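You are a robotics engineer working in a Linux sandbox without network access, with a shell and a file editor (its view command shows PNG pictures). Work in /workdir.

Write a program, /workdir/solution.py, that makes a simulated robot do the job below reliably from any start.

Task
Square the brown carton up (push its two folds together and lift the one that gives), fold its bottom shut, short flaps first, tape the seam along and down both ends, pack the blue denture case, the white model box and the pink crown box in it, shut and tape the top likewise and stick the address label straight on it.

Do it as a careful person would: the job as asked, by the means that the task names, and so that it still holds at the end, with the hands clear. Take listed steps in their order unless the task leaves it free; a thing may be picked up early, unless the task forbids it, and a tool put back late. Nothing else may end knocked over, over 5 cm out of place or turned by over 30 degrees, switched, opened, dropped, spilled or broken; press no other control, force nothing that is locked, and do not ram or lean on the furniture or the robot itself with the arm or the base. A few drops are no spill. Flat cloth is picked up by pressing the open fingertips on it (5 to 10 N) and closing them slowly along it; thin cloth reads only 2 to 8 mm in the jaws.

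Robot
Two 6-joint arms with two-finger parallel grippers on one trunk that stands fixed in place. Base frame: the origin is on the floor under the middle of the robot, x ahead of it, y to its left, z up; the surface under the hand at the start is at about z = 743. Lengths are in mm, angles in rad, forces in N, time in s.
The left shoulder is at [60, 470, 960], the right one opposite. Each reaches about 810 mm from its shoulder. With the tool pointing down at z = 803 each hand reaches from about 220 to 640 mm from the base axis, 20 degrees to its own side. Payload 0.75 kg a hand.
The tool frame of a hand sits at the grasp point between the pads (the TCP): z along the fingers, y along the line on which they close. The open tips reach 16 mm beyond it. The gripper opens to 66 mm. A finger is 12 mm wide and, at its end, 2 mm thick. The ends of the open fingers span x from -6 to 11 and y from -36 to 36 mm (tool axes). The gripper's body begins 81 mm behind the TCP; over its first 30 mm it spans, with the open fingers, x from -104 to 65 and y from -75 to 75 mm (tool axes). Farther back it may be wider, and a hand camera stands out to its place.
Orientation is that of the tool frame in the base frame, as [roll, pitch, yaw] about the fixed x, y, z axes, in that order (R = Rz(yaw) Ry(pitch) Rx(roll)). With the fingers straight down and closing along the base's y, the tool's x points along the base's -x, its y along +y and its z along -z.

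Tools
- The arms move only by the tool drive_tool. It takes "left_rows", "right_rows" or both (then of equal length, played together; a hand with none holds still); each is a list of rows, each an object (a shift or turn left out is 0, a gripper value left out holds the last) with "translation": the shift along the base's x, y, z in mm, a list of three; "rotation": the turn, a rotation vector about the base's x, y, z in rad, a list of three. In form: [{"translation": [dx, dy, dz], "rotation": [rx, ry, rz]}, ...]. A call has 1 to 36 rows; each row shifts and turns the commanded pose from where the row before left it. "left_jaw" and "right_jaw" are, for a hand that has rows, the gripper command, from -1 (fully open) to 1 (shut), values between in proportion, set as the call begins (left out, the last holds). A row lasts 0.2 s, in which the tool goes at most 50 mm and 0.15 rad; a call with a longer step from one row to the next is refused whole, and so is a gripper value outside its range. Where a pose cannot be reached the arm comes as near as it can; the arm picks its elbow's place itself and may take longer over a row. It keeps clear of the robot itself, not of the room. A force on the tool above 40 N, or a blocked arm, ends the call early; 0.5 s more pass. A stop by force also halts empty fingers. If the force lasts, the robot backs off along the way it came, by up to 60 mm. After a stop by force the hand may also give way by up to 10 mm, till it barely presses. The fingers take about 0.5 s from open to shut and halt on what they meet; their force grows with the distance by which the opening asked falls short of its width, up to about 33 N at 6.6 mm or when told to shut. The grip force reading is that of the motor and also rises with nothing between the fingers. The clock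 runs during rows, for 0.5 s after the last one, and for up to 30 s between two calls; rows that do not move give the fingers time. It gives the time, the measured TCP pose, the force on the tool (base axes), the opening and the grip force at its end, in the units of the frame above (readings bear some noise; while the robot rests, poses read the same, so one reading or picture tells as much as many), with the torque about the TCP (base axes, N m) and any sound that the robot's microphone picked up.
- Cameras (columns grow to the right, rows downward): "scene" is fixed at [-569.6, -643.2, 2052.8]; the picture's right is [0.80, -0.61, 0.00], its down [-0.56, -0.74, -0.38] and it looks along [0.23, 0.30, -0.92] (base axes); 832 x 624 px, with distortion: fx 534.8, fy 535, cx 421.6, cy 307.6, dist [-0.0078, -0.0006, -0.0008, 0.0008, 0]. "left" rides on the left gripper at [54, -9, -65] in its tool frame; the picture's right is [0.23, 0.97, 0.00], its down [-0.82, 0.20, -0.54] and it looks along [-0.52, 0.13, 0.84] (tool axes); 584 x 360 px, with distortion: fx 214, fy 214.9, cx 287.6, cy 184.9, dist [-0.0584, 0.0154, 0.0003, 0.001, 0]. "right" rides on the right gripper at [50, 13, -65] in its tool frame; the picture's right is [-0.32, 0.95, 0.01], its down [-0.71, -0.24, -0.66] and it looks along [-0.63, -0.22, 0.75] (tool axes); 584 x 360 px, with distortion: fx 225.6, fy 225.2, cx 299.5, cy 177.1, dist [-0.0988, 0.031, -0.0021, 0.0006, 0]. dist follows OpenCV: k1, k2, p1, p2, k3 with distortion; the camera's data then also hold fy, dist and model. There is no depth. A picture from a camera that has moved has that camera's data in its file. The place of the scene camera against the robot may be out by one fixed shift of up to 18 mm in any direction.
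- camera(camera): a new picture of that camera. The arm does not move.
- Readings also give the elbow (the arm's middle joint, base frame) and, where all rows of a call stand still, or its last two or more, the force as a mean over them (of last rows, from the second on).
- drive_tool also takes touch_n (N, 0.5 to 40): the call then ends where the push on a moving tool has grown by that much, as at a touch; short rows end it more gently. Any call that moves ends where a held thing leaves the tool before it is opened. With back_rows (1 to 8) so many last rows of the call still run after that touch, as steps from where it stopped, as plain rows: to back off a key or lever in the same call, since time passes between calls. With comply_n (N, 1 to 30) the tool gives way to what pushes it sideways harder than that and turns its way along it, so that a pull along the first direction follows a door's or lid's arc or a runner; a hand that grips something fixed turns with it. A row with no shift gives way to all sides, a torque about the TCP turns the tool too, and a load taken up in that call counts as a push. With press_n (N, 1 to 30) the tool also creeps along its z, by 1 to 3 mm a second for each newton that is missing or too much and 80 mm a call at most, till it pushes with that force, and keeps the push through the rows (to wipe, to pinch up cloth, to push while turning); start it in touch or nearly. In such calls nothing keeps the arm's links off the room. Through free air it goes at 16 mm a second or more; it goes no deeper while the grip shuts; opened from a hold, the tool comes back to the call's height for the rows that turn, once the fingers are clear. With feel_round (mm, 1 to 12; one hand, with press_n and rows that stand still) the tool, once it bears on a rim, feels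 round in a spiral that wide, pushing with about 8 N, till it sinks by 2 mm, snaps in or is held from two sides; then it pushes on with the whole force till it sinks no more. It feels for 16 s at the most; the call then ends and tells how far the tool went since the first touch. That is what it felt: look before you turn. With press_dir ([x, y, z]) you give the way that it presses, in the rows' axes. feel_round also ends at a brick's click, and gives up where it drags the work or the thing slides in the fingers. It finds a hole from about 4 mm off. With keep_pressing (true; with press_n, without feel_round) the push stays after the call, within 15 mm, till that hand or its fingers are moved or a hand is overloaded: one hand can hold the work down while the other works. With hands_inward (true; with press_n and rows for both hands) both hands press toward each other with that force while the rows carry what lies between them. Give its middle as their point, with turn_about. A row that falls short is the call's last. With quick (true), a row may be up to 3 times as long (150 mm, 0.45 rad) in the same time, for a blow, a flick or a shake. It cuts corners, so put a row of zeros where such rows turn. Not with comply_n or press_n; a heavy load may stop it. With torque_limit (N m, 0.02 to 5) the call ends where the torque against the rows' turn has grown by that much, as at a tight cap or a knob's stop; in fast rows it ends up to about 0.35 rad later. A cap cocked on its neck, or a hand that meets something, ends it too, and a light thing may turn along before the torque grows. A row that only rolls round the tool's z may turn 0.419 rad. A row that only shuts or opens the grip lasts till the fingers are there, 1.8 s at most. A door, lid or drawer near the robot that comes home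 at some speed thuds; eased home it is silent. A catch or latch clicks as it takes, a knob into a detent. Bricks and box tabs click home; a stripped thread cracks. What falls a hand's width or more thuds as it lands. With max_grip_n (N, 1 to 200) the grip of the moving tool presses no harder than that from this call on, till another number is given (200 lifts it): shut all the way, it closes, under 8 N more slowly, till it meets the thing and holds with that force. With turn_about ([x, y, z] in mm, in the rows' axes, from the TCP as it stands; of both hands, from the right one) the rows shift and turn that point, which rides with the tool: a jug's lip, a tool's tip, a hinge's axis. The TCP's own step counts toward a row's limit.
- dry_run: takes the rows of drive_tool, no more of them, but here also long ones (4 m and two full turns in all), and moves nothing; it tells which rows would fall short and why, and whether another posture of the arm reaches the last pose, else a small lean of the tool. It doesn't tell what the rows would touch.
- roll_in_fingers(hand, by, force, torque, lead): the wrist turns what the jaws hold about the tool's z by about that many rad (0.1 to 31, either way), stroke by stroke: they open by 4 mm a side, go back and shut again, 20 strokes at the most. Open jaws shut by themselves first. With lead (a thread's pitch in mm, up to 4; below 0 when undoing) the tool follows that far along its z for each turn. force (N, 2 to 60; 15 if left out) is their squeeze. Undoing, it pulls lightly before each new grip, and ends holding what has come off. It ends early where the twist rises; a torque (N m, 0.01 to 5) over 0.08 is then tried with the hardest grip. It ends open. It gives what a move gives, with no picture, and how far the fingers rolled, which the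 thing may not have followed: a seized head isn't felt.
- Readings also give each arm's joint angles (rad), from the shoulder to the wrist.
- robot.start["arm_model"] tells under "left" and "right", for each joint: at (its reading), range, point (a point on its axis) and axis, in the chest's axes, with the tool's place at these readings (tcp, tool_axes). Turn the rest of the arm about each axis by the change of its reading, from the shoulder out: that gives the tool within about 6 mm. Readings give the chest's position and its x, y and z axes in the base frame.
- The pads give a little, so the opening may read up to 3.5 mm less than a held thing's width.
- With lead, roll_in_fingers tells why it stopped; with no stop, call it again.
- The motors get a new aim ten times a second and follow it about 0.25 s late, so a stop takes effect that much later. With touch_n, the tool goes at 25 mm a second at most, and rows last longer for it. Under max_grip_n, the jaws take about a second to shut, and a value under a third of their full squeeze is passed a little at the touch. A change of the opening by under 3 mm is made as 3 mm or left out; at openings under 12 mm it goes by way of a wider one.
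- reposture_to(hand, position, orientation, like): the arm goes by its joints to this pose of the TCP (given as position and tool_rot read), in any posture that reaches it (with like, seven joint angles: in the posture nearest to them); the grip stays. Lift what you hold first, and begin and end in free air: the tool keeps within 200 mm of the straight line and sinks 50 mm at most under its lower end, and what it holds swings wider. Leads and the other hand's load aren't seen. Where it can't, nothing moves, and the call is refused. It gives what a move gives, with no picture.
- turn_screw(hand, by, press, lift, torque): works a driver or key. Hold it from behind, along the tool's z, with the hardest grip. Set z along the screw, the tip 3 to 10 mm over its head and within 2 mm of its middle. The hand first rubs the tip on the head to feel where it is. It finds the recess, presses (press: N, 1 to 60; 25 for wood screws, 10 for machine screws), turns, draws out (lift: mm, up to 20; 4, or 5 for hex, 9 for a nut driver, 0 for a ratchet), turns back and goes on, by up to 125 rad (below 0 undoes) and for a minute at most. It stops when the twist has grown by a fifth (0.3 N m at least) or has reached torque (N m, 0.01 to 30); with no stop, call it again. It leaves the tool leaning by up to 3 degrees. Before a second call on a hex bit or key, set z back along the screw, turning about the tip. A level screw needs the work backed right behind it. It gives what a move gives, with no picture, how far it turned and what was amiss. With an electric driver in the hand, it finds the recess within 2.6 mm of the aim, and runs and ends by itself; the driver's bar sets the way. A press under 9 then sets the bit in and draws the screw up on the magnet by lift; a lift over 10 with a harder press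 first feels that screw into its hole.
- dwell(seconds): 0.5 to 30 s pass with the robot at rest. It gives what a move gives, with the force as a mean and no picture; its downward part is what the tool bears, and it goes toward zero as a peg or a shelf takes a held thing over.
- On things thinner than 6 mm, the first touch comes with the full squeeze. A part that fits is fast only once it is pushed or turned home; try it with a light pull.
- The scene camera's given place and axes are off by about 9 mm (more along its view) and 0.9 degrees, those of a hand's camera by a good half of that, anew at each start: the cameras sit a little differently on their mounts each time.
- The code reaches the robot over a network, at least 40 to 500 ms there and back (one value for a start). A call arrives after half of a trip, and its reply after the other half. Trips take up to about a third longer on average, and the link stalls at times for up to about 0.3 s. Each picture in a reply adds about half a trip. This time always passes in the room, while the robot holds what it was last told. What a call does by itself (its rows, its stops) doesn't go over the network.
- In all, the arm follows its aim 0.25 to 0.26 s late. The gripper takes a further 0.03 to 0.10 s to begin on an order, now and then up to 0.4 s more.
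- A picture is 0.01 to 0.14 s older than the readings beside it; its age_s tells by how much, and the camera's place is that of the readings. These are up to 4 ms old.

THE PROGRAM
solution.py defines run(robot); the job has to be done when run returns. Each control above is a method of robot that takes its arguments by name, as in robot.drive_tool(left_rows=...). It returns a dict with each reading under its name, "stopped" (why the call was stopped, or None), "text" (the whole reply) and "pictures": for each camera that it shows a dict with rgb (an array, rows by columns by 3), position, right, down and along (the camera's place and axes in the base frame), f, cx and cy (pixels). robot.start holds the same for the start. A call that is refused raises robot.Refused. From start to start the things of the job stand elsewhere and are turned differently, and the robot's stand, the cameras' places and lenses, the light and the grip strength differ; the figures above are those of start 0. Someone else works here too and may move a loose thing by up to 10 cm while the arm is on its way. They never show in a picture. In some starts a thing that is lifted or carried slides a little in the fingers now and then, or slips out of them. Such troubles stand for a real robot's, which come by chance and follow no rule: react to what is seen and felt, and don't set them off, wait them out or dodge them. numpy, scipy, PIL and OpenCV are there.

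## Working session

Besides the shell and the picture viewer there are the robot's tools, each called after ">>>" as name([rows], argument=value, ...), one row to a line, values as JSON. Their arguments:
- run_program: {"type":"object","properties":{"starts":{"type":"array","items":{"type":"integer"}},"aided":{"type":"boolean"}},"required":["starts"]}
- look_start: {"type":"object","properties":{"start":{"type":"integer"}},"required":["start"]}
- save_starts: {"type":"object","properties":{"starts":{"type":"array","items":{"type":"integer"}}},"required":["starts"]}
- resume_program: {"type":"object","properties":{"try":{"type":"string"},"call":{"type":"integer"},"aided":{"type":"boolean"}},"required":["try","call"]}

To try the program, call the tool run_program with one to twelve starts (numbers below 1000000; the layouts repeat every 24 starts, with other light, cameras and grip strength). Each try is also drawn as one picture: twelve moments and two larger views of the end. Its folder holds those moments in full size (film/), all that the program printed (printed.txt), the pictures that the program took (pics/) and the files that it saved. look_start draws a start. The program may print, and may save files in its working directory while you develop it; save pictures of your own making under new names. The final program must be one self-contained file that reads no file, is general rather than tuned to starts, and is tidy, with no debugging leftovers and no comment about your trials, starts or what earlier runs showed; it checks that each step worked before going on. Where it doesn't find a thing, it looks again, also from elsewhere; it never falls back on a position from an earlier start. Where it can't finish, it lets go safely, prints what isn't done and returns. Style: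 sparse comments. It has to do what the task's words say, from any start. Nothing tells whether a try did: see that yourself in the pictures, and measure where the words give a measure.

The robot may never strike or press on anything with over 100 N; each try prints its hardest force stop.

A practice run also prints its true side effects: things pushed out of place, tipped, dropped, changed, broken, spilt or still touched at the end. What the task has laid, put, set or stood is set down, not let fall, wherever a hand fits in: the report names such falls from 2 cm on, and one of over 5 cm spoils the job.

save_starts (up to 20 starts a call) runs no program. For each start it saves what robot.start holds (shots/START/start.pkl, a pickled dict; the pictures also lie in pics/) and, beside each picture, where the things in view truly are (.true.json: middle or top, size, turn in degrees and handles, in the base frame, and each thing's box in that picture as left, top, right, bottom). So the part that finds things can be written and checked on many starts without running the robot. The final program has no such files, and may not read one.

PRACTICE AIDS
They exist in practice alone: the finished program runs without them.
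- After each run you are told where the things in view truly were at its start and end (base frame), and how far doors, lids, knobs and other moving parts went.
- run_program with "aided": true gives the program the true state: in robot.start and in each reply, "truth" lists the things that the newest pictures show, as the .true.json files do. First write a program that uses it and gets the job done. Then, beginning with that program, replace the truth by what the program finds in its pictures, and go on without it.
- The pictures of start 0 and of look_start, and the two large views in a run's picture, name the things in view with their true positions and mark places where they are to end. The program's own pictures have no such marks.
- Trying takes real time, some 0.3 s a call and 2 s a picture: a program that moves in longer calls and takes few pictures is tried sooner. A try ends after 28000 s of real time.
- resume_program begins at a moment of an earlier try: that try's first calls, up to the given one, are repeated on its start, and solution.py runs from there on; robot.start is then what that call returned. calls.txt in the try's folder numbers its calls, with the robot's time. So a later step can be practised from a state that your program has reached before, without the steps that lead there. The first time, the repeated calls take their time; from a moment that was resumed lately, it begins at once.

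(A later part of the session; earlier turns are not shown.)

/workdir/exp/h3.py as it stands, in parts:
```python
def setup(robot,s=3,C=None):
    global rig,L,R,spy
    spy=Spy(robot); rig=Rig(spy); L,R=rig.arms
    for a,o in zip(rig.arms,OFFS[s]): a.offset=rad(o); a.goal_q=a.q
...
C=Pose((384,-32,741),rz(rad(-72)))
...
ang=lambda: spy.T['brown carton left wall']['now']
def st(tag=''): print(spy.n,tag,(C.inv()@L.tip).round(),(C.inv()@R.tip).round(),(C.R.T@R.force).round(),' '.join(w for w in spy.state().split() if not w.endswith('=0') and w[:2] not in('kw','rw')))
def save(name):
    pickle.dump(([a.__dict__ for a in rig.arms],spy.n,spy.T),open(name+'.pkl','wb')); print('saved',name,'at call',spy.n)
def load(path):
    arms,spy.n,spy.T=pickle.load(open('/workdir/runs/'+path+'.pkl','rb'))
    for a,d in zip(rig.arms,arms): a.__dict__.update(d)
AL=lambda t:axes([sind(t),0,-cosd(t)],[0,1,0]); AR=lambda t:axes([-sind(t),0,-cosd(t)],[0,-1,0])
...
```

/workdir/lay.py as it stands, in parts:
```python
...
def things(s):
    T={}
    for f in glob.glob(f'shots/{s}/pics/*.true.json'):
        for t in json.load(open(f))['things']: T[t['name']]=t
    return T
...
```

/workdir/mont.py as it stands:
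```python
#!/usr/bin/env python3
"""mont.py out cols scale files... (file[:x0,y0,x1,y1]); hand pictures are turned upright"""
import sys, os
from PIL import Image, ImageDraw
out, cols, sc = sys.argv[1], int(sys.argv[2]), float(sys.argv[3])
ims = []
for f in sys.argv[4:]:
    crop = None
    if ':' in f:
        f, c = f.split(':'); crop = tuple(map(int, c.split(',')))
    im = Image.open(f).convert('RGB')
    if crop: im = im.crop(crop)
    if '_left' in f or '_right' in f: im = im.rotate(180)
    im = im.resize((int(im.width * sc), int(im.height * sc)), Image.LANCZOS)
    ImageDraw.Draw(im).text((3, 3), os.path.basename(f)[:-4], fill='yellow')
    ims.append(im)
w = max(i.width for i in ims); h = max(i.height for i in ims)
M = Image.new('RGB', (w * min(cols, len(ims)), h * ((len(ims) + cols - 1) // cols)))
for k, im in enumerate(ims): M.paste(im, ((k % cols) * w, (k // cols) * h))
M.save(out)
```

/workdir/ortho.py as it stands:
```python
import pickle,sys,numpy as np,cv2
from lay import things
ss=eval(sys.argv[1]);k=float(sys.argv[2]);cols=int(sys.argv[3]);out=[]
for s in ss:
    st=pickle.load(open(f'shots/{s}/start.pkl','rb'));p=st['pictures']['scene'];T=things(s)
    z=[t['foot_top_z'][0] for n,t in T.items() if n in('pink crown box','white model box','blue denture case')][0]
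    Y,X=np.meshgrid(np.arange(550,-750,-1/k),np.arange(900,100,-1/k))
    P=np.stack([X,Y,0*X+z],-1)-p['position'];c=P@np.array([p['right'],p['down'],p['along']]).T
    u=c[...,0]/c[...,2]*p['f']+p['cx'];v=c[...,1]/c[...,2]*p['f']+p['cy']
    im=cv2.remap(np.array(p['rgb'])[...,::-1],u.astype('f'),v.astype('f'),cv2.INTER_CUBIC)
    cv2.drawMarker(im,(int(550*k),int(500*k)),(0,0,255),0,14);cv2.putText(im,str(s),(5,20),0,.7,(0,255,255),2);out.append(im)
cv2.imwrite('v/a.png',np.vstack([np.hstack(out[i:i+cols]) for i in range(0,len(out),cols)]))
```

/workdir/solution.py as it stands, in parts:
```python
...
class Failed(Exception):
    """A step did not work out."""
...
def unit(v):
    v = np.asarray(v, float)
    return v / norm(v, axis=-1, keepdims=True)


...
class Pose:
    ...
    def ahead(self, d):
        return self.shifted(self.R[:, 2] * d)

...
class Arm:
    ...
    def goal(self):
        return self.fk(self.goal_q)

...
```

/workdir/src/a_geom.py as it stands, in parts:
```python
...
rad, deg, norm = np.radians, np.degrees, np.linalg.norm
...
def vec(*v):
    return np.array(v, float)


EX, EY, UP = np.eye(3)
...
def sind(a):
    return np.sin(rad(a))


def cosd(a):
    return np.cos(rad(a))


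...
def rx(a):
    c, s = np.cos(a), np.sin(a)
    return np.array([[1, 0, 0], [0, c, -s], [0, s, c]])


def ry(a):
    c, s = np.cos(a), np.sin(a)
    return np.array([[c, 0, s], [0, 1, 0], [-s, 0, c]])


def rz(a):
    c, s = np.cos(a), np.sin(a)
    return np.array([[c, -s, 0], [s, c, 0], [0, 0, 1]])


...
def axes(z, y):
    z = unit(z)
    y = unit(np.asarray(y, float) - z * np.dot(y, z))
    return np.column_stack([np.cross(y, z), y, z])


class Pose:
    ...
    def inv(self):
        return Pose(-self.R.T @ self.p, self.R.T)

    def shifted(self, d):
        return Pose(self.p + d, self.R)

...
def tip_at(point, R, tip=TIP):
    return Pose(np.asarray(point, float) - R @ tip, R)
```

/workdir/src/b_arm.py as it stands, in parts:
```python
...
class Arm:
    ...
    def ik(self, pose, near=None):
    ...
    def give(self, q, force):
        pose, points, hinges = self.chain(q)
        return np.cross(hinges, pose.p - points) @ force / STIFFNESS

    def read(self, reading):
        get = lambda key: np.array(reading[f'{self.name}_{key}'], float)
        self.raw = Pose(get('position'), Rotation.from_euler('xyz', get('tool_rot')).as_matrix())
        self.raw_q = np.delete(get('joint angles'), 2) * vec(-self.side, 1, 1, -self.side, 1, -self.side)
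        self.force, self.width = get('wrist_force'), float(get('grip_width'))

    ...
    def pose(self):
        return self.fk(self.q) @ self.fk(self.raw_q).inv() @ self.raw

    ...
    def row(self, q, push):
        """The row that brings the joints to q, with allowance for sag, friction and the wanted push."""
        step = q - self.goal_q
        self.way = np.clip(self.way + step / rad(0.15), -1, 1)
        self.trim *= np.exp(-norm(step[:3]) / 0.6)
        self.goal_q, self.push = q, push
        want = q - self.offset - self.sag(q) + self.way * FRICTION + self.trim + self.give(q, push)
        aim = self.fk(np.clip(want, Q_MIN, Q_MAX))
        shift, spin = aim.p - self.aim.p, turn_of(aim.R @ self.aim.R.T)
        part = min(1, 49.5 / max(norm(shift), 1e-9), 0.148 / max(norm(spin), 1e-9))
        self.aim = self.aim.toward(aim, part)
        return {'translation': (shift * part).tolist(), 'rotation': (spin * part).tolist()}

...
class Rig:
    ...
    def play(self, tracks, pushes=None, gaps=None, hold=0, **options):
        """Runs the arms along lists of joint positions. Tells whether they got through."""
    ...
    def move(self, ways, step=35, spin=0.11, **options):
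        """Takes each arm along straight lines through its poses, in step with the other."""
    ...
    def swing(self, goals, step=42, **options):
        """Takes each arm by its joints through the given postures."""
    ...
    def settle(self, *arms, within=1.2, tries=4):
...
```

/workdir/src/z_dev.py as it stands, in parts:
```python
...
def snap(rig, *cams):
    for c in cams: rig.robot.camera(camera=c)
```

View /workdir/v/a.png

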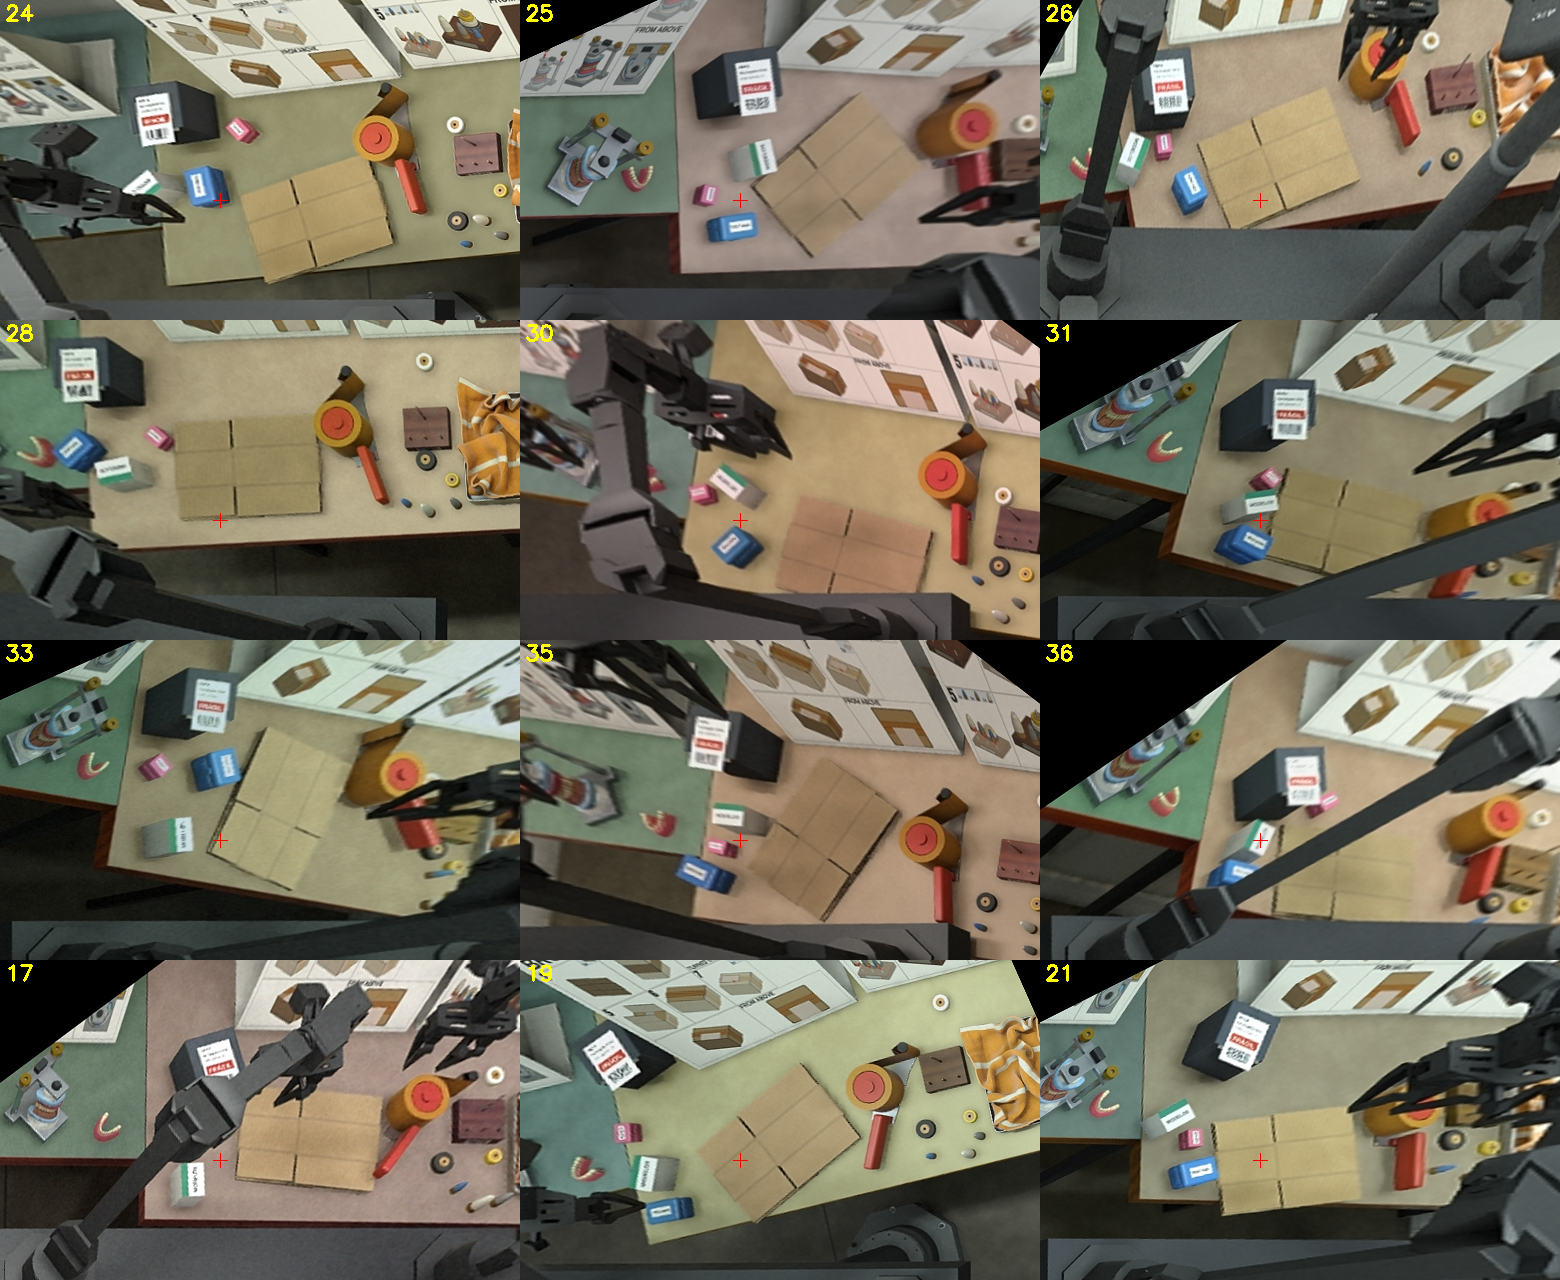

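```bash
cd /workdir
cat > mk.sh <<'EOF'
#!/bin/sh
cd /workdir; cat src/a_geom.py src/b_arm.py src/z_dev.py exp/h3.py exp/$1.py > solution.py; python3 -m py_compile solution.py
EOF
chmod +x mk.sh
cat >> exp/h3.py <<'EOF'
AL=lambda t:axes([sind(t),0,-cosd(t)],[0,1,0]); AR=lambda t:axes([-sind(t),0,-cosd(t)],[0,-1,0])
LEAD=vec(-2,0,16)
QL=lambda x,z,t=20,y=0: C@tip_at((x,y,z+1.1),AL(t),LEAD)
QR=lambda x,z,t=20,y=0: C@tip_at((x,y,z+2.2),AR(t),LEAD)
def refit():
    global C
    t=spy.T['brown carton']; C=Pose((*t['centre'][:2],741),rz(rad(t['yaw'])))
Z0={}
def free(): return {L:0*UP,R:0*UP}
EOF
cat > exp/e8.py <<'EOF'
def run(robot):
    setup(robot)
    rig.swing({L:L.ik(QL(-110,120)),R:R.ik(QR(250,120))},gaps={L:30,R:30})
    snap(rig,'left')
    out=[]
    for tl,tr,F,zl,zr in [(20,20,15,zl,zr) for zl,zr in [(3.4,5),(3.4,6),(3.4,7),(3.4,8),(3.4,9),(3.4,10),(3.4,11),(3.4,12),(4.5,8),(4.5,10),(5.5,9),(6.5,9)]]+[(14,30,15,2.5,z) for z in(6,7,8,9,10,11,12)]+[(30,20,15,5,z) for z in(7,8,9,10,11)]+[(20,20,F,3.4,9) for F in (12,9,6)]:
        refit()
        rig.move({L:QL(-108,15,tl),R:QR(248,20,tr)},pushes=free(),hold=2)
        rig.move({L:QL(-106,zl,tl),R:QR(246,zr,tr)},step=5);rig.settle(L,R,within=.6,tries=2)
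        a0=ang()
        rig.move({L:QL(-99,zl,tl),R:QR(239,zr,tr)},step=2)
        rig.play({},pushes={L:C.R[:,0]*(F+2),R:-C.R[:,0]*F},hold=3)
        l,r=C.inv()@(L.pose@LEAD),C.inv()@(R.pose@LEAD)
        rig.move({R:QR(239,zr+15,tr)},step=5)
        print(tl,tr,F,'L%.1f,%.1f R%.1f,%.1f'%(l[0],l[2]-1.1,r[0],r[2]-2.2),'%d>%d t%d'%(a0,ang(),spy.T['brown carton']['tilt']))
        rig.move({R:QR(239,zr+1,tr)},step=5)
        rig.play({},pushes=free(),hold=3)
EOF
./mk.sh e8
```

```text
(no output)
```

>>> run_program(starts=[3], aided=true)

```text
start 3: the program crashed; ended at 249 s after 191 calls; force stops 1, the hardest at 40 N; side effects: wj case on the floor; the hand isn't clear of wj carton; wj carton hangs over the edge; picture: runs/013_start3/film.png
truly, at the start (base frame, mm): brown carton middle [384.0, -32.0, 743.0], turned -72.0 degrees; blue denture case middle [373.0, 136.0, 761.0], turned 132.0 degrees; brown carton inside top [347.0, -44.0, 815.0], turned -72.0 degrees; white model box middle [559.0, 181.0, 765.0], turned -59.0 degrees; pink crown box middle [458.0, 172.0, 754.0], turned 147.0 degrees; address label middle [696.0, 163.0, 816.0], turned -87.0 degrees; brown carton back bottom flap middle [351.0, -190.0, 752.0], turned to 0.0 degrees (shut 90.0, open 0.0); brown carton front bottom flap middle [307.0, -57.0, 743.0], turned to 0.0 degrees (shut 90.0, open 0.0); brown carton left bottom flap middle [301.0, -28.0, 749.0], turned to 0.0 degrees (shut 90.0, open 0.0); brown carton back wall middle [428.0, -164.0, 752.0], turned to 178.0 degrees (shut 90.0, open 0.0); brown carton left wall middle [375.0, -3.0, 749.0], turned to 2.0 degrees (shut 90.0, open 0.0); brown carton right bottom flap middle [365.0, -217.0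, 745.0], turned to -0.0 degrees (shut 90.0, open 0.0); brown carton left top flap middle [448.0, 21.0, 749.0], turned to 0.0 degrees (shut 90.0, open 0.0); brown carton right wall middle [438.0, -193.0, 745.0], turned to 2.0 degrees (shut 90.0, open 0.0); brown carton back top flap middle [506.0, -139.0, 752.0], turned to 0.0 degrees (shut 90.0, open 0.0); brown carton front top flap middle [461.0, -6.0, 743.0], turned to 0.0 degrees (shut 90.0, open 0.0)
truly, at the end (base frame, mm): brown carton middle [260.0, 172.0, 743.0], turned -65.0 degrees; blue denture case middle [-282.0, 333.0, 21.0], turned 46.0 degrees; brown carton inside top [224.0, 155.0, 815.0], turned -65.0 degrees; white model box middle [559.0, 181.0, 765.0], turned -59.0 degrees; pink crown box middle [458.0, 172.0, 754.0], turned 147.0 degrees; address label middle [696.0, 163.0, 816.0], turned -87.0 degrees; brown carton left wall middle [247.0, 199.0, 749.0], turned to 2.0 degrees (shut 90.0, open 0.0); brown carton left top flap middle [317.0, 232.0, 749.0], turned to -0.0 degrees (shut 90.0, open 0.0); brown carton left bottom flap middle [177.0, 166.0, 749.0], turned to 0.0 degrees (shut 90.0, open 0.0); brown carton front top flap middle [334.0, 206.0, 743.0], turned to 0.3 degrees (shut 90.0, open 0.0); brown carton front bottom flap middle [186.0, 137.0, 743.0], turned to 0.0 degrees (shut 90.0, open 0.0); brown carton right wall middle [332.0, 17.0, 745.0], turned to 2.0 degrees (shut 90.0, open 0.0); brown carton right top flap middle [402.0, 50.0, 745.0], turned to 0.3 degrees (shut 90.0, open 0.0); brown carton right bottom flap middle [261.0, -15.0, 745.0], turned to -0.0 degrees (shut 90.0, open 0.0); brown carton back wall middle [319.0, 45.0, 752.0], turned to 178.0 degrees (shut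 90.0, open 0.0); brown carton back top flap middle [393.0, 79.0, 752.0], turned to 0.0 degrees (shut 90.0, open 0.0)
truly, parts that move: brown carton back bottom flap turns from 90 (shut) to 0 (open) degrees: 0 at the start, 0 to 0 on the way, 0 at the end; brown carton front bottom flap turns from 90 (shut) to 0 (open) degrees: 0 at the start, 0 to 0 on the way, 0 at the end; brown carton left bottom flap turns from 90 (shut) to 0 (open) degrees: 0 at the start, 0 to 0 on the way, 0 at the end; brown carton back wall turns from 90 (shut) to 0 (open) degrees: 178 at the start, 169.1 to 178 on the way, 178 at the end; brown carton left wall turns from 90 (shut) to 0 (open) degrees: 2 at the start, 2 to 10.9 on the way, 2 at the end; brown carton right bottom flap turns from 90 (shut) to 0 (open) degrees: -0 at the start, -0 to -0 on the way, -0 at the end; brown carton left top flap turns from 90 (shut) to 0 (open) degrees: 0 at the start, -0.1 to 0 on the way, -0 at the end; brown carton right wall turns from 90 (shut) to 0 (open) degrees: 2 at the start, 2 to 10.9 on the way, 2 at the end
 L-100.6,3.0 R239.7,10.3 2>2 t0
20 20 15 L-101.3,3.1 R238.3,5.2 2>2 t3
20 20 15 L-100.2,3.5 R239.7,7.8 2>8 t0
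   #98 stopped in row 4 (right hand): the arm was blocked (hand on something outside); the commanded pose is now the measured one
20 20 15 L-102.0,4.3 R239.6,6.7 2>2 t0
20 20 15 L-81.1,17.0 R166.7,10.1 2>2 t0
14 30 15 L-96.8,8.2 R234.2,5.8 2>2 t2
   #125 stopped in row 3 (left hand): the force on the tool passed its limit at 40 N (the readings are from after the stop); the commanded pose is now the measured one
14 30 15 L-104.3,1.4 R237.3,6.4 2>2 t0
14 30 15 L-101.9,1.3 R238.9,7.8 2>2 t0
14 30 15 L-96.9,4.4 R243.4,6.8 2>10 t0
14 30 15 L-101.9,1.1 R237.8,6.0 2>9 t1
14 30 15 L-101.2,1.8 R238.8,6.1 2>10 t1
14 30 15 L-99.4,2.5 R240.2,8.3 2>9 t0
   #174 left hand out of reach, approached as far as the arm can: row 2 (row 2: the arm would meet the robot's body; short by 5.0 mm and 0.035 rad)
   #175 left hand out of reach, approached as far as the arm can: row 1 (row 1: the arm would meet the robot's body; short by 8.0 mm and 0.017 rad)
   #176 left hand out of reach, approached as far as the arm can: row 1 (row 1: the arm would meet the robot's body; short by 32.0 mm and 0.035 rad)
   #177 left hand out of reach, approached as far as the arm can: row 1 (row 1: the arm would meet the robot's body; short by 25.0 mm and 0.035 rad)
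30 20 15 L-75.9,23.6 R191.1,4.2 2>2 t0
   #185 left hand out of reach, approached as far as the arm can: row 1 (row 1: the arm would meet the robot's body; short by 4.0 mm and 0.017 rad)
   #186 left hand out of reach, approached as far as the arm can: row 1 (row 1: the arm would meet the robot's body; short by 26.0 mm and 0.087 rad)
   #187 left hand out of reach, approached as far as the arm can: row 1 (row 1: the arm would meet the robot's body; short by 6.0 mm and 0.017 rad)
   #188 heard: thud
30 20 15 L-97.2,21.8 R193.8,5.4 2>2 t0
Traceback (most recent call last):
  File "solution.py", line 358, in run
    rig.move({L:QL(-108,15,tl),R:QR(248,20,tr)},pushes=free(),hold=2)
    ~~~~~~~~^^^^^^^^^^^^^^^^^^^^^^^^^^^^^^^^^^^^^^^^^^^^^^^^^^^^^^^^^
  File "solution.py", line 262, in move
    raise Failed(f'the {arm.name} arm does not reach {b.p.round()}')
<run_path>.Failed: the left arm does not reach [210. 279. 770.]
```

```bash
cd /workdir; head -14 runs/013_start3/printed.txt | cut -c1-150; ls runs/013_start3/film; ./mont.py v/a.png 2 1.3 runs/013_start3/pics/*left.png
```

```text
20 20 15 L-98.5,4.0 R241.3,3.8 2>2 t2
20 20 15 L-90.3,9.0 R241.5,3.9 2>2 t2
20 20 15 L-100.5,3.1 R239.9,6.4 2>7 t0
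20 20 15 L-100.5,3.1 R239.7,7.2 2>7 t0
20 20 15 L-101.5,3.1 R238.7,7.3 2>7 t0
20 20 15 L-102.0,3.2 R238.2,8.9 2>8 t0
20 20 15 L-101.4,3.3 R238.3,8.8 2>8 t0
20 20 15 L-100.6,3.0 R239.7,10.3 2>2 t0
20 20 15 L-101.3,3.1 R238.3,5.2 2>2 t3
20 20 15 L-100.2,3.5 R239.7,7.8 2>8 t0
   #98 stopped in row 4 (right hand): the arm was blocked (hand on something outside); the commanded pose is now the measured one
20 20 15 L-102.0,4.3 R239.6,6.7 2>2 t0
20 20 15 L-81.1,17.0 R166.7,10.1 2>2 t0
14 30 15 L-96.8,8.2 R234.2,5.8 2>2 t2
00_0s.png
01_18s.png
02_35s.png
03_58s.png
04_75s.png
05_93s.png
06_110s.png
07_129s.png
08_152s.png
09_188s.png
10_221s.png
11_249s.png
```

View /workdir/v/a.png

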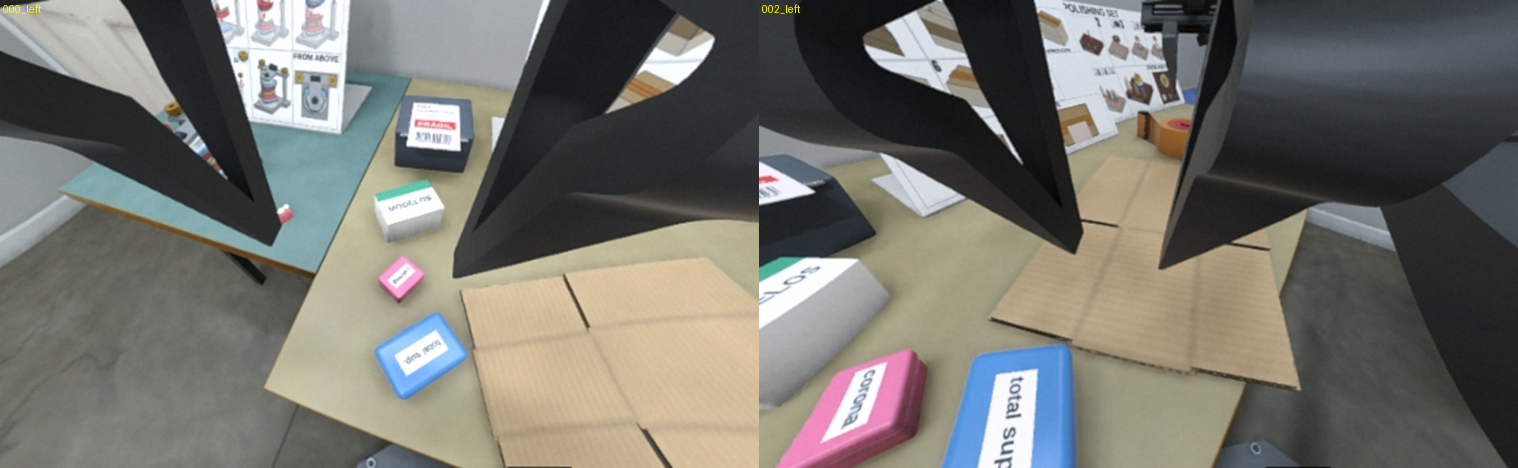

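```bash
cd /workdir
cat >> exp/h3.py <<'EOF'
def pop():
    rig.swing({L:L.ik(QL(-110,120)),R:R.ik(QR(250,120))},gaps={L:30,R:30})
    snap(rig,'left')
    for zr in (7.6,8.6,6.6,9.6):
        refit()
        rig.move({L:QL(-108,15),R:QR(248,20)},pushes=free(),hold=2)
        rig.move({L:QL(-106,2.5),R:QR(246,zr)},step=5);rig.settle(L,R,within=.6,tries=3)
        rig.move({L:QL(-99,2.5),R:QR(239,zr)},step=2)
        rig.play({},pushes={L:C.R[:,0]*17-UP*2,R:-C.R[:,0]*15},hold=3)
        rig.move({R:QR(239,zr+20)},step=5); st('lift')
        if ang()>4: return
        rig.move({R:QR(239,zr+1)},step=5)
        rig.play({},pushes=free(),hold=3)
    raise Failed('pop')
EOF
cat > exp/e9.py <<'EOF'
def run(robot):
    setup(robot); pop()
    fold=lambda th,sh,t=25,d=0:QR(sh+100+(140+d)*cosd(th),3+(140+d)*sind(th),t)
    for th,sh,tl in ((20,0,20),(35,15,20),(50,40,28),(65,65,36),(80,70,45)):
        d=C.R@unit([200+140*cosd(th),0,140*sind(th)])*5
        rig.move({R:fold(th,sh),L:QL(-100+sh,2.5,tl)},step=10,pushes={L:d*[1,1,0],R:-d}); st(th)
    push=lambda th,N,T:C.R@(vec(-cosd(th),0,-sind(th))*N+vec(-sind(th),0,cosd(th))*T)
    rig.play({},pushes={L:0*UP,R:push(80,6,2.5)},hold=2);st()
    rig.move({L:QL(-115+sh,8,45)},step=5);st('off')
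    rig.move({L:QL(-150+sh,150,50)});st('off')
    rig.move({L:QL(-250+sh,200,50)});st('away')
    snap(rig,'left');save('a')
    for th,N in ((90,6),(105,5),(120,4),(135,3)):
        rig.move({R:fold(th,sh)},step=10,pushes={R:push(th,N,2.5)});st(th)
    for th,N,T in ((120,3,1.5),(105,3,1),(90,3,0)):
        rig.move({R:fold(th,sh)},step=10,pushes={R:push(th,N,T)});st(th)
    rig.move({R:R.goal.ahead(-20)},step=5,pushes=free());st()
    rig.move({R:R.goal.ahead(-40)});st()
    spy.dwell(seconds=20);st()
    snap(rig,'left','right','scene');save('b')
EOF
./mk.sh e9
```

```text
(no output)
```

>>> run_program(starts=[3], aided=true)

```text
start 3: the program crashed; ended at 41 s after 30 calls; force stops 0; side effects: none; picture: runs/014_start3/film.png
truly, at the start (base frame, mm): brown carton middle [384.0, -32.0, 743.0], turned -72.0 degrees; blue denture case middle [373.0, 136.0, 761.0], turned 132.0 degrees; brown carton inside top [347.0, -44.0, 815.0], turned -72.0 degrees; white model box middle [559.0, 181.0, 765.0], turned -59.0 degrees; pink crown box middle [458.0, 172.0, 754.0], turned 147.0 degrees; address label middle [696.0, 163.0, 816.0], turned -87.0 degrees; brown carton back bottom flap middle [351.0, -190.0, 752.0], turned to 0.0 degrees (shut 90.0, open 0.0); brown carton front bottom flap middle [307.0, -57.0, 743.0], turned to 0.0 degrees (shut 90.0, open 0.0); brown carton left bottom flap middle [301.0, -28.0, 749.0], turned to 0.0 degrees (shut 90.0, open 0.0); brown carton back wall middle [428.0, -164.0, 752.0], turned to 178.0 degrees (shut 90.0, open 0.0); brown carton left wall middle [375.0, -3.0, 749.0], turned to 2.0 degrees (shut 90.0, open 0.0); brown carton right bottom flap middle [365.0, -217.0, 745.0], turned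 to -0.0 degrees (shut 90.0, open 0.0); brown carton left top flap middle [448.0, 21.0, 749.0], turned to 0.0 degrees (shut 90.0, open 0.0); brown carton right wall middle [438.0, -193.0, 745.0], turned to 2.0 degrees (shut 90.0, open 0.0); brown carton back top flap middle [506.0, -139.0, 752.0], turned to 0.0 degrees (shut 90.0, open 0.0); brown carton front top flap middle [461.0, -6.0, 743.0], turned to 0.0 degrees (shut 90.0, open 0.0)
truly, at the end (base frame, mm): brown carton middle [392.0, -58.0, 743.0], turned -71.0 degrees; blue denture case middle [386.0, 151.0, 761.0], turned 137.0 degrees; brown carton inside top [355.0, -71.0, 815.0], turned -71.0 degrees; white model box middle [559.0, 181.0, 765.0], turned -59.0 degrees; pink crown box middle [458.0, 172.0, 754.0], turned 147.0 degrees; address label middle [696.0, 163.0, 816.0], turned -87.0 degrees; brown carton back wall middle [429.0, -164.0, 829.0], turned to 143.8 degrees (shut 90.0, open 0.0); brown carton back bottom flap middle [352.0, -191.0, 829.0], turned to 0.0 degrees (shut 90.0, open 0.0); brown carton right wall middle [444.0, -207.0, 785.0], turned to 36.2 degrees (shut 90.0, open 0.0); brown carton back top flap middle [506.0, -138.0, 829.0], turned to 0.0 degrees (shut 90.0, open 0.0); brown carton right bottom flap middle [371.0, -232.0, 785.0], turned to -0.0 degrees (shut 90.0, open 0.0); brown carton right top flap middle [517.0, -181.0, 785.0], turned to -0.0 degrees (shut 90.0, open 0.0); red tape gun middle [451.0, -371.0, 770.0], turned 12.0 degrees; brown carton left wall middle [377.0, -16.0, 788.0], turned to 36.2 degrees (shut 90.0, open 0.0); brown carton front bottom flap middle [315.0, -85.0, 743.0], turned to 0.0 degrees (shut 90.0, open 0.0); brown carton front top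 flap middle [469.0, -31.0, 743.0], turned to 0.2 degrees (shut 90.0, open 0.0)
truly, parts that move: brown carton back bottom flap turns from 90 (shut) to 0 (open) degrees: 0 at the start, 0 to 0 on the way, 0 at the end; brown carton front bottom flap turns from 90 (shut) to 0 (open) degrees: 0 at the start, 0 to 0 on the way, 0 at the end; brown carton left bottom flap turns from 90 (shut) to 0 (open) degrees: 0 at the start, 0 to 0 on the way, 0 at the end; brown carton back wall turns from 90 (shut) to 0 (open) degrees: 178 at the start, 92 to 178 on the way, 143.8 at the end; brown carton left wall turns from 90 (shut) to 0 (open) degrees: 2 at the start, 2 to 88 on the way, 36.2 at the end; brown carton right bottom flap turns from 90 (shut) to 0 (open) degrees: -0 at the start, -0 to -0 on the way, -0 at the end; brown carton left top flap turns from 90 (shut) to 0 (open) degrees: 0 at the start, 0 to 0 on the way, 0 at the end; brown carton right wall turns from 90 (shut) to 0 (open) degrees: 2 at the start, 2 to 88 on the way, 36.2 at the end
10 lift [-107.    0.    3.] [241.  -4.  23.] [16.  4. -4.] C=[383, -26, 749] y-72 t3 lw=2
20 lift [-105.    3.    3.] [241.   0.  28.] [21.  3. -3.] C=[382, -23, 743] y-71 t0 lw=9
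21 20 [-104.    3.    3.] [238.  -1.  48.] [ 6.  1. -3.] C=[382, -24, 743] y-71 t0 lw=18
22 35 [-91.   4.   3.] [235.  -1.  82.] [ 8.  1. -2.] C=[387, -37, 743] y-71 t0 lw=34
23 50 [-64.   4.   4.] [234.  -0. 112.] [6. 0. 0.] C=[396, -62, 744] y-71 t1 lw=51
24 65 [-38.   4.   5.] [225.  -1. 133.] [ 5. -0.  2.] C=[404, -87, 745] y-72 t1 lw=69
25 80 [-30.   4.   5.] [189.  -2. 144.] [3. 1. 1.] C=[405, -94, 746] y-72 t2 lw=88
26  [-31.   3.   6.] [189.  -2. 145.] [2. 3. 3.] C=[405, -95, 746] y-72 t2 lw=88
27 off [-46.  -1.   6.] [189.  -2. 144.] [1. 5. 1.] C=[400, -82, 744] y-71 t0 lw=80
28 off [-80.  -1. 149.] [186.  -2. 144.] [-0.  4.  2.] C=[392, -58, 743] y-71 t0 lw=36
29 away [-181.    0.  200.] [186.  -2. 144.] [0. 5. 1.] C=[392, -58, 743] y-71 t0 lw=36
Traceback (most recent call last):
  File "solution.py", line 376, in run
    snap(rig,'left');save('a')
                     ~~~~^^^^^
  File "solution.py", line 338, in save
    pickle.dump(([a.__dict__ for a in rig.arms],spy.n,spy.T),open(name+'.pkl','wb')); print('saved',name,'at call',spy.n)
    ~~~~~~~~~~~^^^^^^^^^^^^^^^^^^^^^^^^^^^^^^^^^^^^^^^^^^^^^^^^^^^^^^^^^^^^^^^^^^^^^
_pickle.PicklingError: Can't pickle <class '<run_path>.Pose'>: import of module '<run_path>' failed
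```

```bash
cd /workdir
python3 - <<'EOF'
s=open('exp/h3.py').read()
s=s.replace("pickle.dump(([a.__dict__ for a in rig.arms],spy.n,spy.T)","pickle.dump(([{k:(('P',v.p,v.R) if isinstance(v,Pose) else v) for k,v in a.__dict__.items()} for a in rig.arms],spy.n,spy.T)")
s=s.replace("a.__dict__.update(d)","a.__dict__.update({k:(Pose(*v[1:]) if isinstance(v,tuple) else v) for k,v in d.items()})")
open('exp/h3.py','w').write(s)
s=open('src/b_arm.py').read()
s=s.replace("self.way = np.clip(self.way + step / rad(0.15), -1, 1)","self.way = np.clip(self.way + (step + self.give(q, push - self.push)) / rad(0.15), -1, 1)")
open('src/b_arm.py','w').write(s)
EOF
cat > exp/e9.py <<'EOF'
def run(robot):
    setup(robot); pop()
    fold=lambda th,sh,t=20,d=0:QR(sh+100+(140+d)*cosd(th),3+(140+d)*sind(th),t)
    for th,sh,tl,F in ((20,0,20,5),(35,15,20,4),(50,40,25,3),(65,75,33,3),(85,120,47,2.5)):
        d=C.R@unit([200+140*cosd(th),0,140*sind(th)])*F
        rig.move({R:fold(th,sh),L:QL(-100+sh,max(2.5,10*sind(tl)-2),tl)},step=10,pushes={L:d*[1,1,0],R:-d}); st(th)
    push=lambda th,N,T:C.R@(vec(-cosd(th),0,-sind(th))*N+vec(-sind(th),0,cosd(th))*T)
    rig.play({},pushes={R:push(88,10,2)},hold=3);st()
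    rig.move({L:QL(-115+sh,12,47)},step=5,pushes={L:0*UP});st('off')
    rig.move({L:[QL(-150+sh,150,50),QL(-330+sh,200,50)]});st('off')
    snap(rig,'left');save('a')
    for th,N in ((100,9),(115,7),(135,4)):
        rig.move({R:fold(th,sh)},step=10,pushes={R:push(th,N,2.5)});st(th)
    save('b')
    for th,N,T in ((150,2,3),(168,1,3),(150,2,2),(120,3,1.5),(105,3,1),(90,3,0)):
        rig.move({R:fold(th,sh)},step=10,pushes={R:push(th,N,T)});st(th)
    rig.move({R:R.goal.ahead(-20)},step=5,pushes=free());st()
    rig.move({R:R.goal.ahead(-40)});st()
    spy.dwell(seconds=20);rig.play({},hold=1,pushes=free());st()
    save('c')
EOF
./mk.sh e9
```

```text
(no output)
```

>>> run_program(starts=[3], aided=true)

```text
start 3: the program ran to its end; ended at 69 s after 32 calls; force stops 2, the hardest at 40 N; side effects: none; picture: runs/015_start3/film.png
truly, at the start (base frame, mm): brown carton middle [384.0, -32.0, 743.0], turned -72.0 degrees; blue denture case middle [373.0, 136.0, 761.0], turned 132.0 degrees; brown carton inside top [347.0, -44.0, 815.0], turned -72.0 degrees; white model box middle [559.0, 181.0, 765.0], turned -59.0 degrees; pink crown box middle [458.0, 172.0, 754.0], turned 147.0 degrees; address label middle [696.0, 163.0, 816.0], turned -87.0 degrees; brown carton back bottom flap middle [351.0, -190.0, 752.0], turned to 0.0 degrees (shut 90.0, open 0.0); brown carton front bottom flap middle [307.0, -57.0, 743.0], turned to 0.0 degrees (shut 90.0, open 0.0); brown carton left bottom flap middle [301.0, -28.0, 749.0], turned to 0.0 degrees (shut 90.0, open 0.0); brown carton back wall middle [428.0, -164.0, 752.0], turned to 178.0 degrees (shut 90.0, open 0.0); brown carton left wall middle [375.0, -3.0, 749.0],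 turned to 2.0 degrees (shut 90.0, open 0.0); brown carton right bottom flap middle [365.0, -217.0, 745.0], turned to -0.0 degrees (shut 90.0, open 0.0); brown carton left top flap middle [448.0, 21.0, 749.0], turned to 0.0 degrees (shut 90.0, open 0.0); brown carton right wall middle [438.0, -193.0, 745.0], turned to 2.0 degrees (shut 90.0, open 0.0); brown carton back top flap middle [506.0, -139.0, 752.0], turned to 0.0 degrees (shut 90.0, open 0.0); brown carton front top flap middle [461.0, -6.0, 743.0], turned to 0.0 degrees (shut 90.0, open 0.0)
truly, at the end (base frame, mm): brown carton middle [431.0, -98.0, 743.0], turned -73.0 degrees; blue denture case middle [381.0, 145.0, 761.0], turned 136.0 degrees; white model box middle [559.0, 181.0, 765.0], turned -59.0 degrees; pink crown box middle [458.0, 172.0, 754.0], turned 147.0 degrees; address label middle [696.0, 163.0, 816.0], turned -87.0 degrees; brown carton right wall middle [461.0, -197.0, 815.0], turned to 89.1 degrees (shut 90.0, open 0.0); brown carton right bottom flap middle [387.0, -219.0, 815.0], turned to -0.0 degrees (shut 90.0, open 0.0); brown carton back wall middle [431.0, -100.0, 887.0], turned to 90.9 degrees (shut 90.0, open 0.0); brown carton right top flap middle [535.0, -174.0, 815.0], turned to 0.2 degrees (shut 90.0, open 0.0); brown carton back bottom flap middle [354.0, -124.0, 887.0], turned to 0.0 degrees (shut 90.0, open 0.0); brown carton back top flap middle [509.0, -76.0, 887.0], turned to 0.0 degrees (shut 90.0, open 0.0); red tape gun middle [450.0, -368.0, 770.0], turned 13.0 degrees; brown carton left wall middle [401.0, -2.0, 815.0], turned to 89.1 degrees (shut 90.0, open 0.0); brown carton left bottom flap middle [327.0, -25.0, 815.0], turned to 0.0 degrees (shut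 90.0, open 0.0); brown carton left top flap middle [475.0, 21.0, 815.0], turned to 0.0 degrees (shut 90.0, open 0.0); brown carton front bottom flap middle [353.0, -122.0, 743.0], turned to 0.9 degrees (shut 90.0, open 0.0)
truly, parts that move: brown carton back bottom flap turns from 90 (shut) to 0 (open) degrees: 0 at the start, 0 to 0 on the way, 0 at the end; brown carton front bottom flap turns from 90 (shut) to 0 (open) degrees: 0 at the start, 0 to 0.9 on the way, 0.9 at the end; brown carton left bottom flap turns from 90 (shut) to 0 (open) degrees: 0 at the start, 0 to 0 on the way, 0 at the end; brown carton back wall turns from 90 (shut) to 0 (open) degrees: 178 at the start, 45 to 178 on the way, 90.9 at the end; brown carton left wall turns from 90 (shut) to 0 (open) degrees: 2 at the start, 2 to 135 on the way, 89.1 at the end; brown carton right bottom flap turns from 90 (shut) to 0 (open) degrees: -0 at the start, -0 to -0 on the way, -0 at the end; brown carton left top flap turns from 90 (shut) to 0 (open) degrees: 0 at the start, 0 to 0 on the way, 0 at the end; brown carton right wall turns from 90 (shut) to 0 (open) degrees: 2 at the start, 2 to 135 on the way, 89.1 at the end
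10 lift [-104.   -3.    3.] [244.  -1.  26.] [18.  1. -4.] C=[381, -30, 744] y-71 t0 lw=9
11 20 [-104.   -3.    3.] [240.  -2.  48.] [ 6. -0. -4.] C=[380, -30, 748] y-71 t2 lw=12
12 35 [-97.  -0.   3.] [243.  -1.  80.] [ 6.  1. -3.] C=[385, -35, 759] y-71 t9 lw=9
   #13 stopped in row 3 (left hand): the force on the tool passed its limit at 40 N (the readings are from after the stop); the commanded pose is now the measured one
13 50 [-77.   4.   4.] [257.   2. 109.] [1. 4. 0.] C=[394, -51, 769] y-72 t15 lw=7
14 65 [-21.   1.  14.] [232.   2. 137.] [ 2.  0. -3.] C=[411, -108, 750] y-71 t4 lw=76
15 85 [25.  3. 17.] [231.   2. 149.] [ 2.  1. -4.] C=[426, -150, 753] y-71 t4 lw=95
16  [25.  3. 17.] [227.  -2. 145.] [ 1.  5. 11.] C=[427, -150, 752] y-71 t5 lw=98
17 off [11.  2. 21.] [226.  -2. 145.] [ 1.  4. 11.] C=[426, -150, 743] y-71 t0 lw=93
18 off [-204.    3.  210.] [226.  -2. 145.] [ 0.  3. 11.] C=[426, -150, 743] y-71 t0 lw=93
saved a at call 19
20 100 [-205.    2.  210.] [197.  -2. 141.] [ 2. -8.  2.] lw=105
21 115 [-205.    2.  210.] [168.   1. 132.] [ 3. -7.  3.] lw=116
22 135 [-205.    2.  210.] [129.   3. 107.] [ 3. -7.  2.] lw=134
saved b at call 22
23 150 [-205.    2.  210.] [110.  17. 107.] [ 10. -11.  25.] lw=135
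   #24 stopped in row 4 (right hand): the force on the tool passed its limit at 40 N (the readings are from after the stop); the commanded pose is now the measured one
24 168 [-205.    3.  210.] [100.  25. 108.] [-1.  1.  1.] lw=135
25 150 [-205.    3.  210.] [111.  14.  96.] [ 2.  4. 15.] lw=135
26 120 [-205.    2.  210.] [156.   1. 130.] [-0.  7. -2.] lw=105
27 105 [-205.    3.  210.] [187.  -1. 144.] [-1.  7. -2.] lw=91
28 90 [-205.    2.  210.] [224.   0. 149.] [-1.  7. -2.] lw=89
29  [-205.    2.  210.] [230.   3. 171.] [-0.  0. -4.] lw=89
30  [-205.    2.  210.] [244.   3. 209.] [-0.  0. -4.] lw=89
32  [-205.    2.  210.] [244.   3. 210.] [-0.  1. -3.] lw=89
saved c at call 32
```

```bash
cd /workdir
cat >> exp/h3.py <<'EOF'
TZ=741
def boxpose():
    T=spy.T; g=lambda n:vec(*T['brown carton '+n]['centre'])
    l,r,b=g('left wall'),g('right wall'),g('back wall'); c=(l+r)/2; x=unit(r-l)
    z=-vec(*T['brown carton left wall']['axis']); z=unit(np.cross(x,c-b))
    return Pose(c,np.column_stack([x,np.cross(z,x),z]))
def clamp(B,side,c,s,al,out=0,xs=1):
    s=B.R@s; n=B.R[:,0]*side
    z=-(n*cosd(al)+s*sind(al)); x=(-s*cosd(al)+n*sind(al))*xs
    return tip_at(B@(vec(side*(104+out+5*abs(sind(al))),0,0)+c),axes(z,np.cross(z,x)),vec(3,0,16))
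def roll(B0,Phi,to,c,s,al0,low,xs=1,F=7):
    H=lambda B,al,out=0:{L:clamp(B,-1,c,s,al,out,xs),R:clamp(B,1,c,s,al,out,xs)}
    up0=(B0.R@s)[2]
    rig.swing({a:a.ik(p.shifted(UP*110)) for a,p in H(B0,al0,25).items()},gaps={L:60,R:60})
    rig.move(H(B0,al0,15)); rig.move(H(B0,al0),step=5)
    rig.play({},pushes={L:B0.R[:,0]*F,R:-B0.R[:,0]*F},hold=3); st('clamp')
    way=[]
    for t,lift in [(0,15)]+[(t,20) for t in np.linspace(0,1,int(abs(Phi)/15)+1)[1:]]+[(1,0)]:
        Rb=B0.R@rx(rad(Phi*t)); p=B0.p+t*(vec(*to,0)-B0.p)
        p[2]=TZ+1.5+lift-min((Rb@vec(0,y,z))[2] for y in(-74,74) for z in(low,115.5))
        way.append(H(Pose(p,Rb),al0*np.clip((Rb@s)[2]/up0,-1,1)))
    rig.move({a:[w[a] for w in way[:-1]] for a in (L,R)},step=15); st('rolled')
    rig.move(way[-1],step=6); st('down')
    B1=Pose(p,Rb); al=al0*np.clip((Rb@s)[2]/up0,-1,1)
    rig.play({},pushes=free(),hold=2)
    rig.move({a:[p,p.shifted(UP*150)] for a,p in H(B1,al,25).items()}); st('free')
    return B1
def lookat(arm,p,target):
    z=unit(vec(*target)-p); side=unit(np.cross(UP,z))
    Rl=axes(z,side)@ry(rad(20)); rig.swing({arm:arm.ik(Pose(p,Rl))},gaps={arm:66}); snap(rig,arm.name)
def stand():
    B=boxpose(); x=B.R[:,0]*(1 if B.R[1,0]<0 else -1)
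    return Pose(B.p+UP*45.5,rz(np.arctan2(x[1],x[0])))
EOF
cat > exp/e10.py <<'EOF'
def run(robot):
    setup(robot); load('015_start3/c')
    lookat(L,vec(330,150,1000),(430,-100,800))
    B=boxpose(); print(B.p,B.R.round(2).tolist())
    roll(B,-90,(420,-70),vec(0,-26,0),unit([0,-1,-1]),35,-115.5)
    lookat(L,vec(370,130,1060),(420,-70,850)); st(); save('a')
    S=stand(); print(S.p,deg(S.yaw))
    def fl(side,psi,r=45,t=25,off=0):
        p=vec(side*(100-r*sind(psi)+(4+off)*cosd(psi)),0,r*cosd(psi)+(4+off)*sind(psi)+1.5)
        return S@tip_at(p,(AL if side<0 else AR)(t),vec(3,0,12)).shifted(5*vec(side*cosd(psi),0,sind(psi)))
    for arm,side in((R,1),(L,-1)):
        rig.swing({arm:arm.ik(fl(side,0,110,35,25))},gaps={arm:20})
        rig.move({arm:fl(side,0,45,35,15)})
        for top in ((90,112,135) if side>0 else (150,)):
            rig.move({arm:[fl(side,p,45,35-p/7) for p in np.linspace(20,top,7)]},step=12); st(top); print(arm.force.round())
            rig.move({arm:[fl(side,p,45,35-p/7,3) for p in np.linspace(top,10,5)]},step=15); st('rel')
        rig.move({arm:fl(side,0,130,35,80)})
    lookat(L,vec(370,130,1060),(420,-70,850)); st(); save('b')
EOF
./mk.sh e10
```

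```text
(no output)
```

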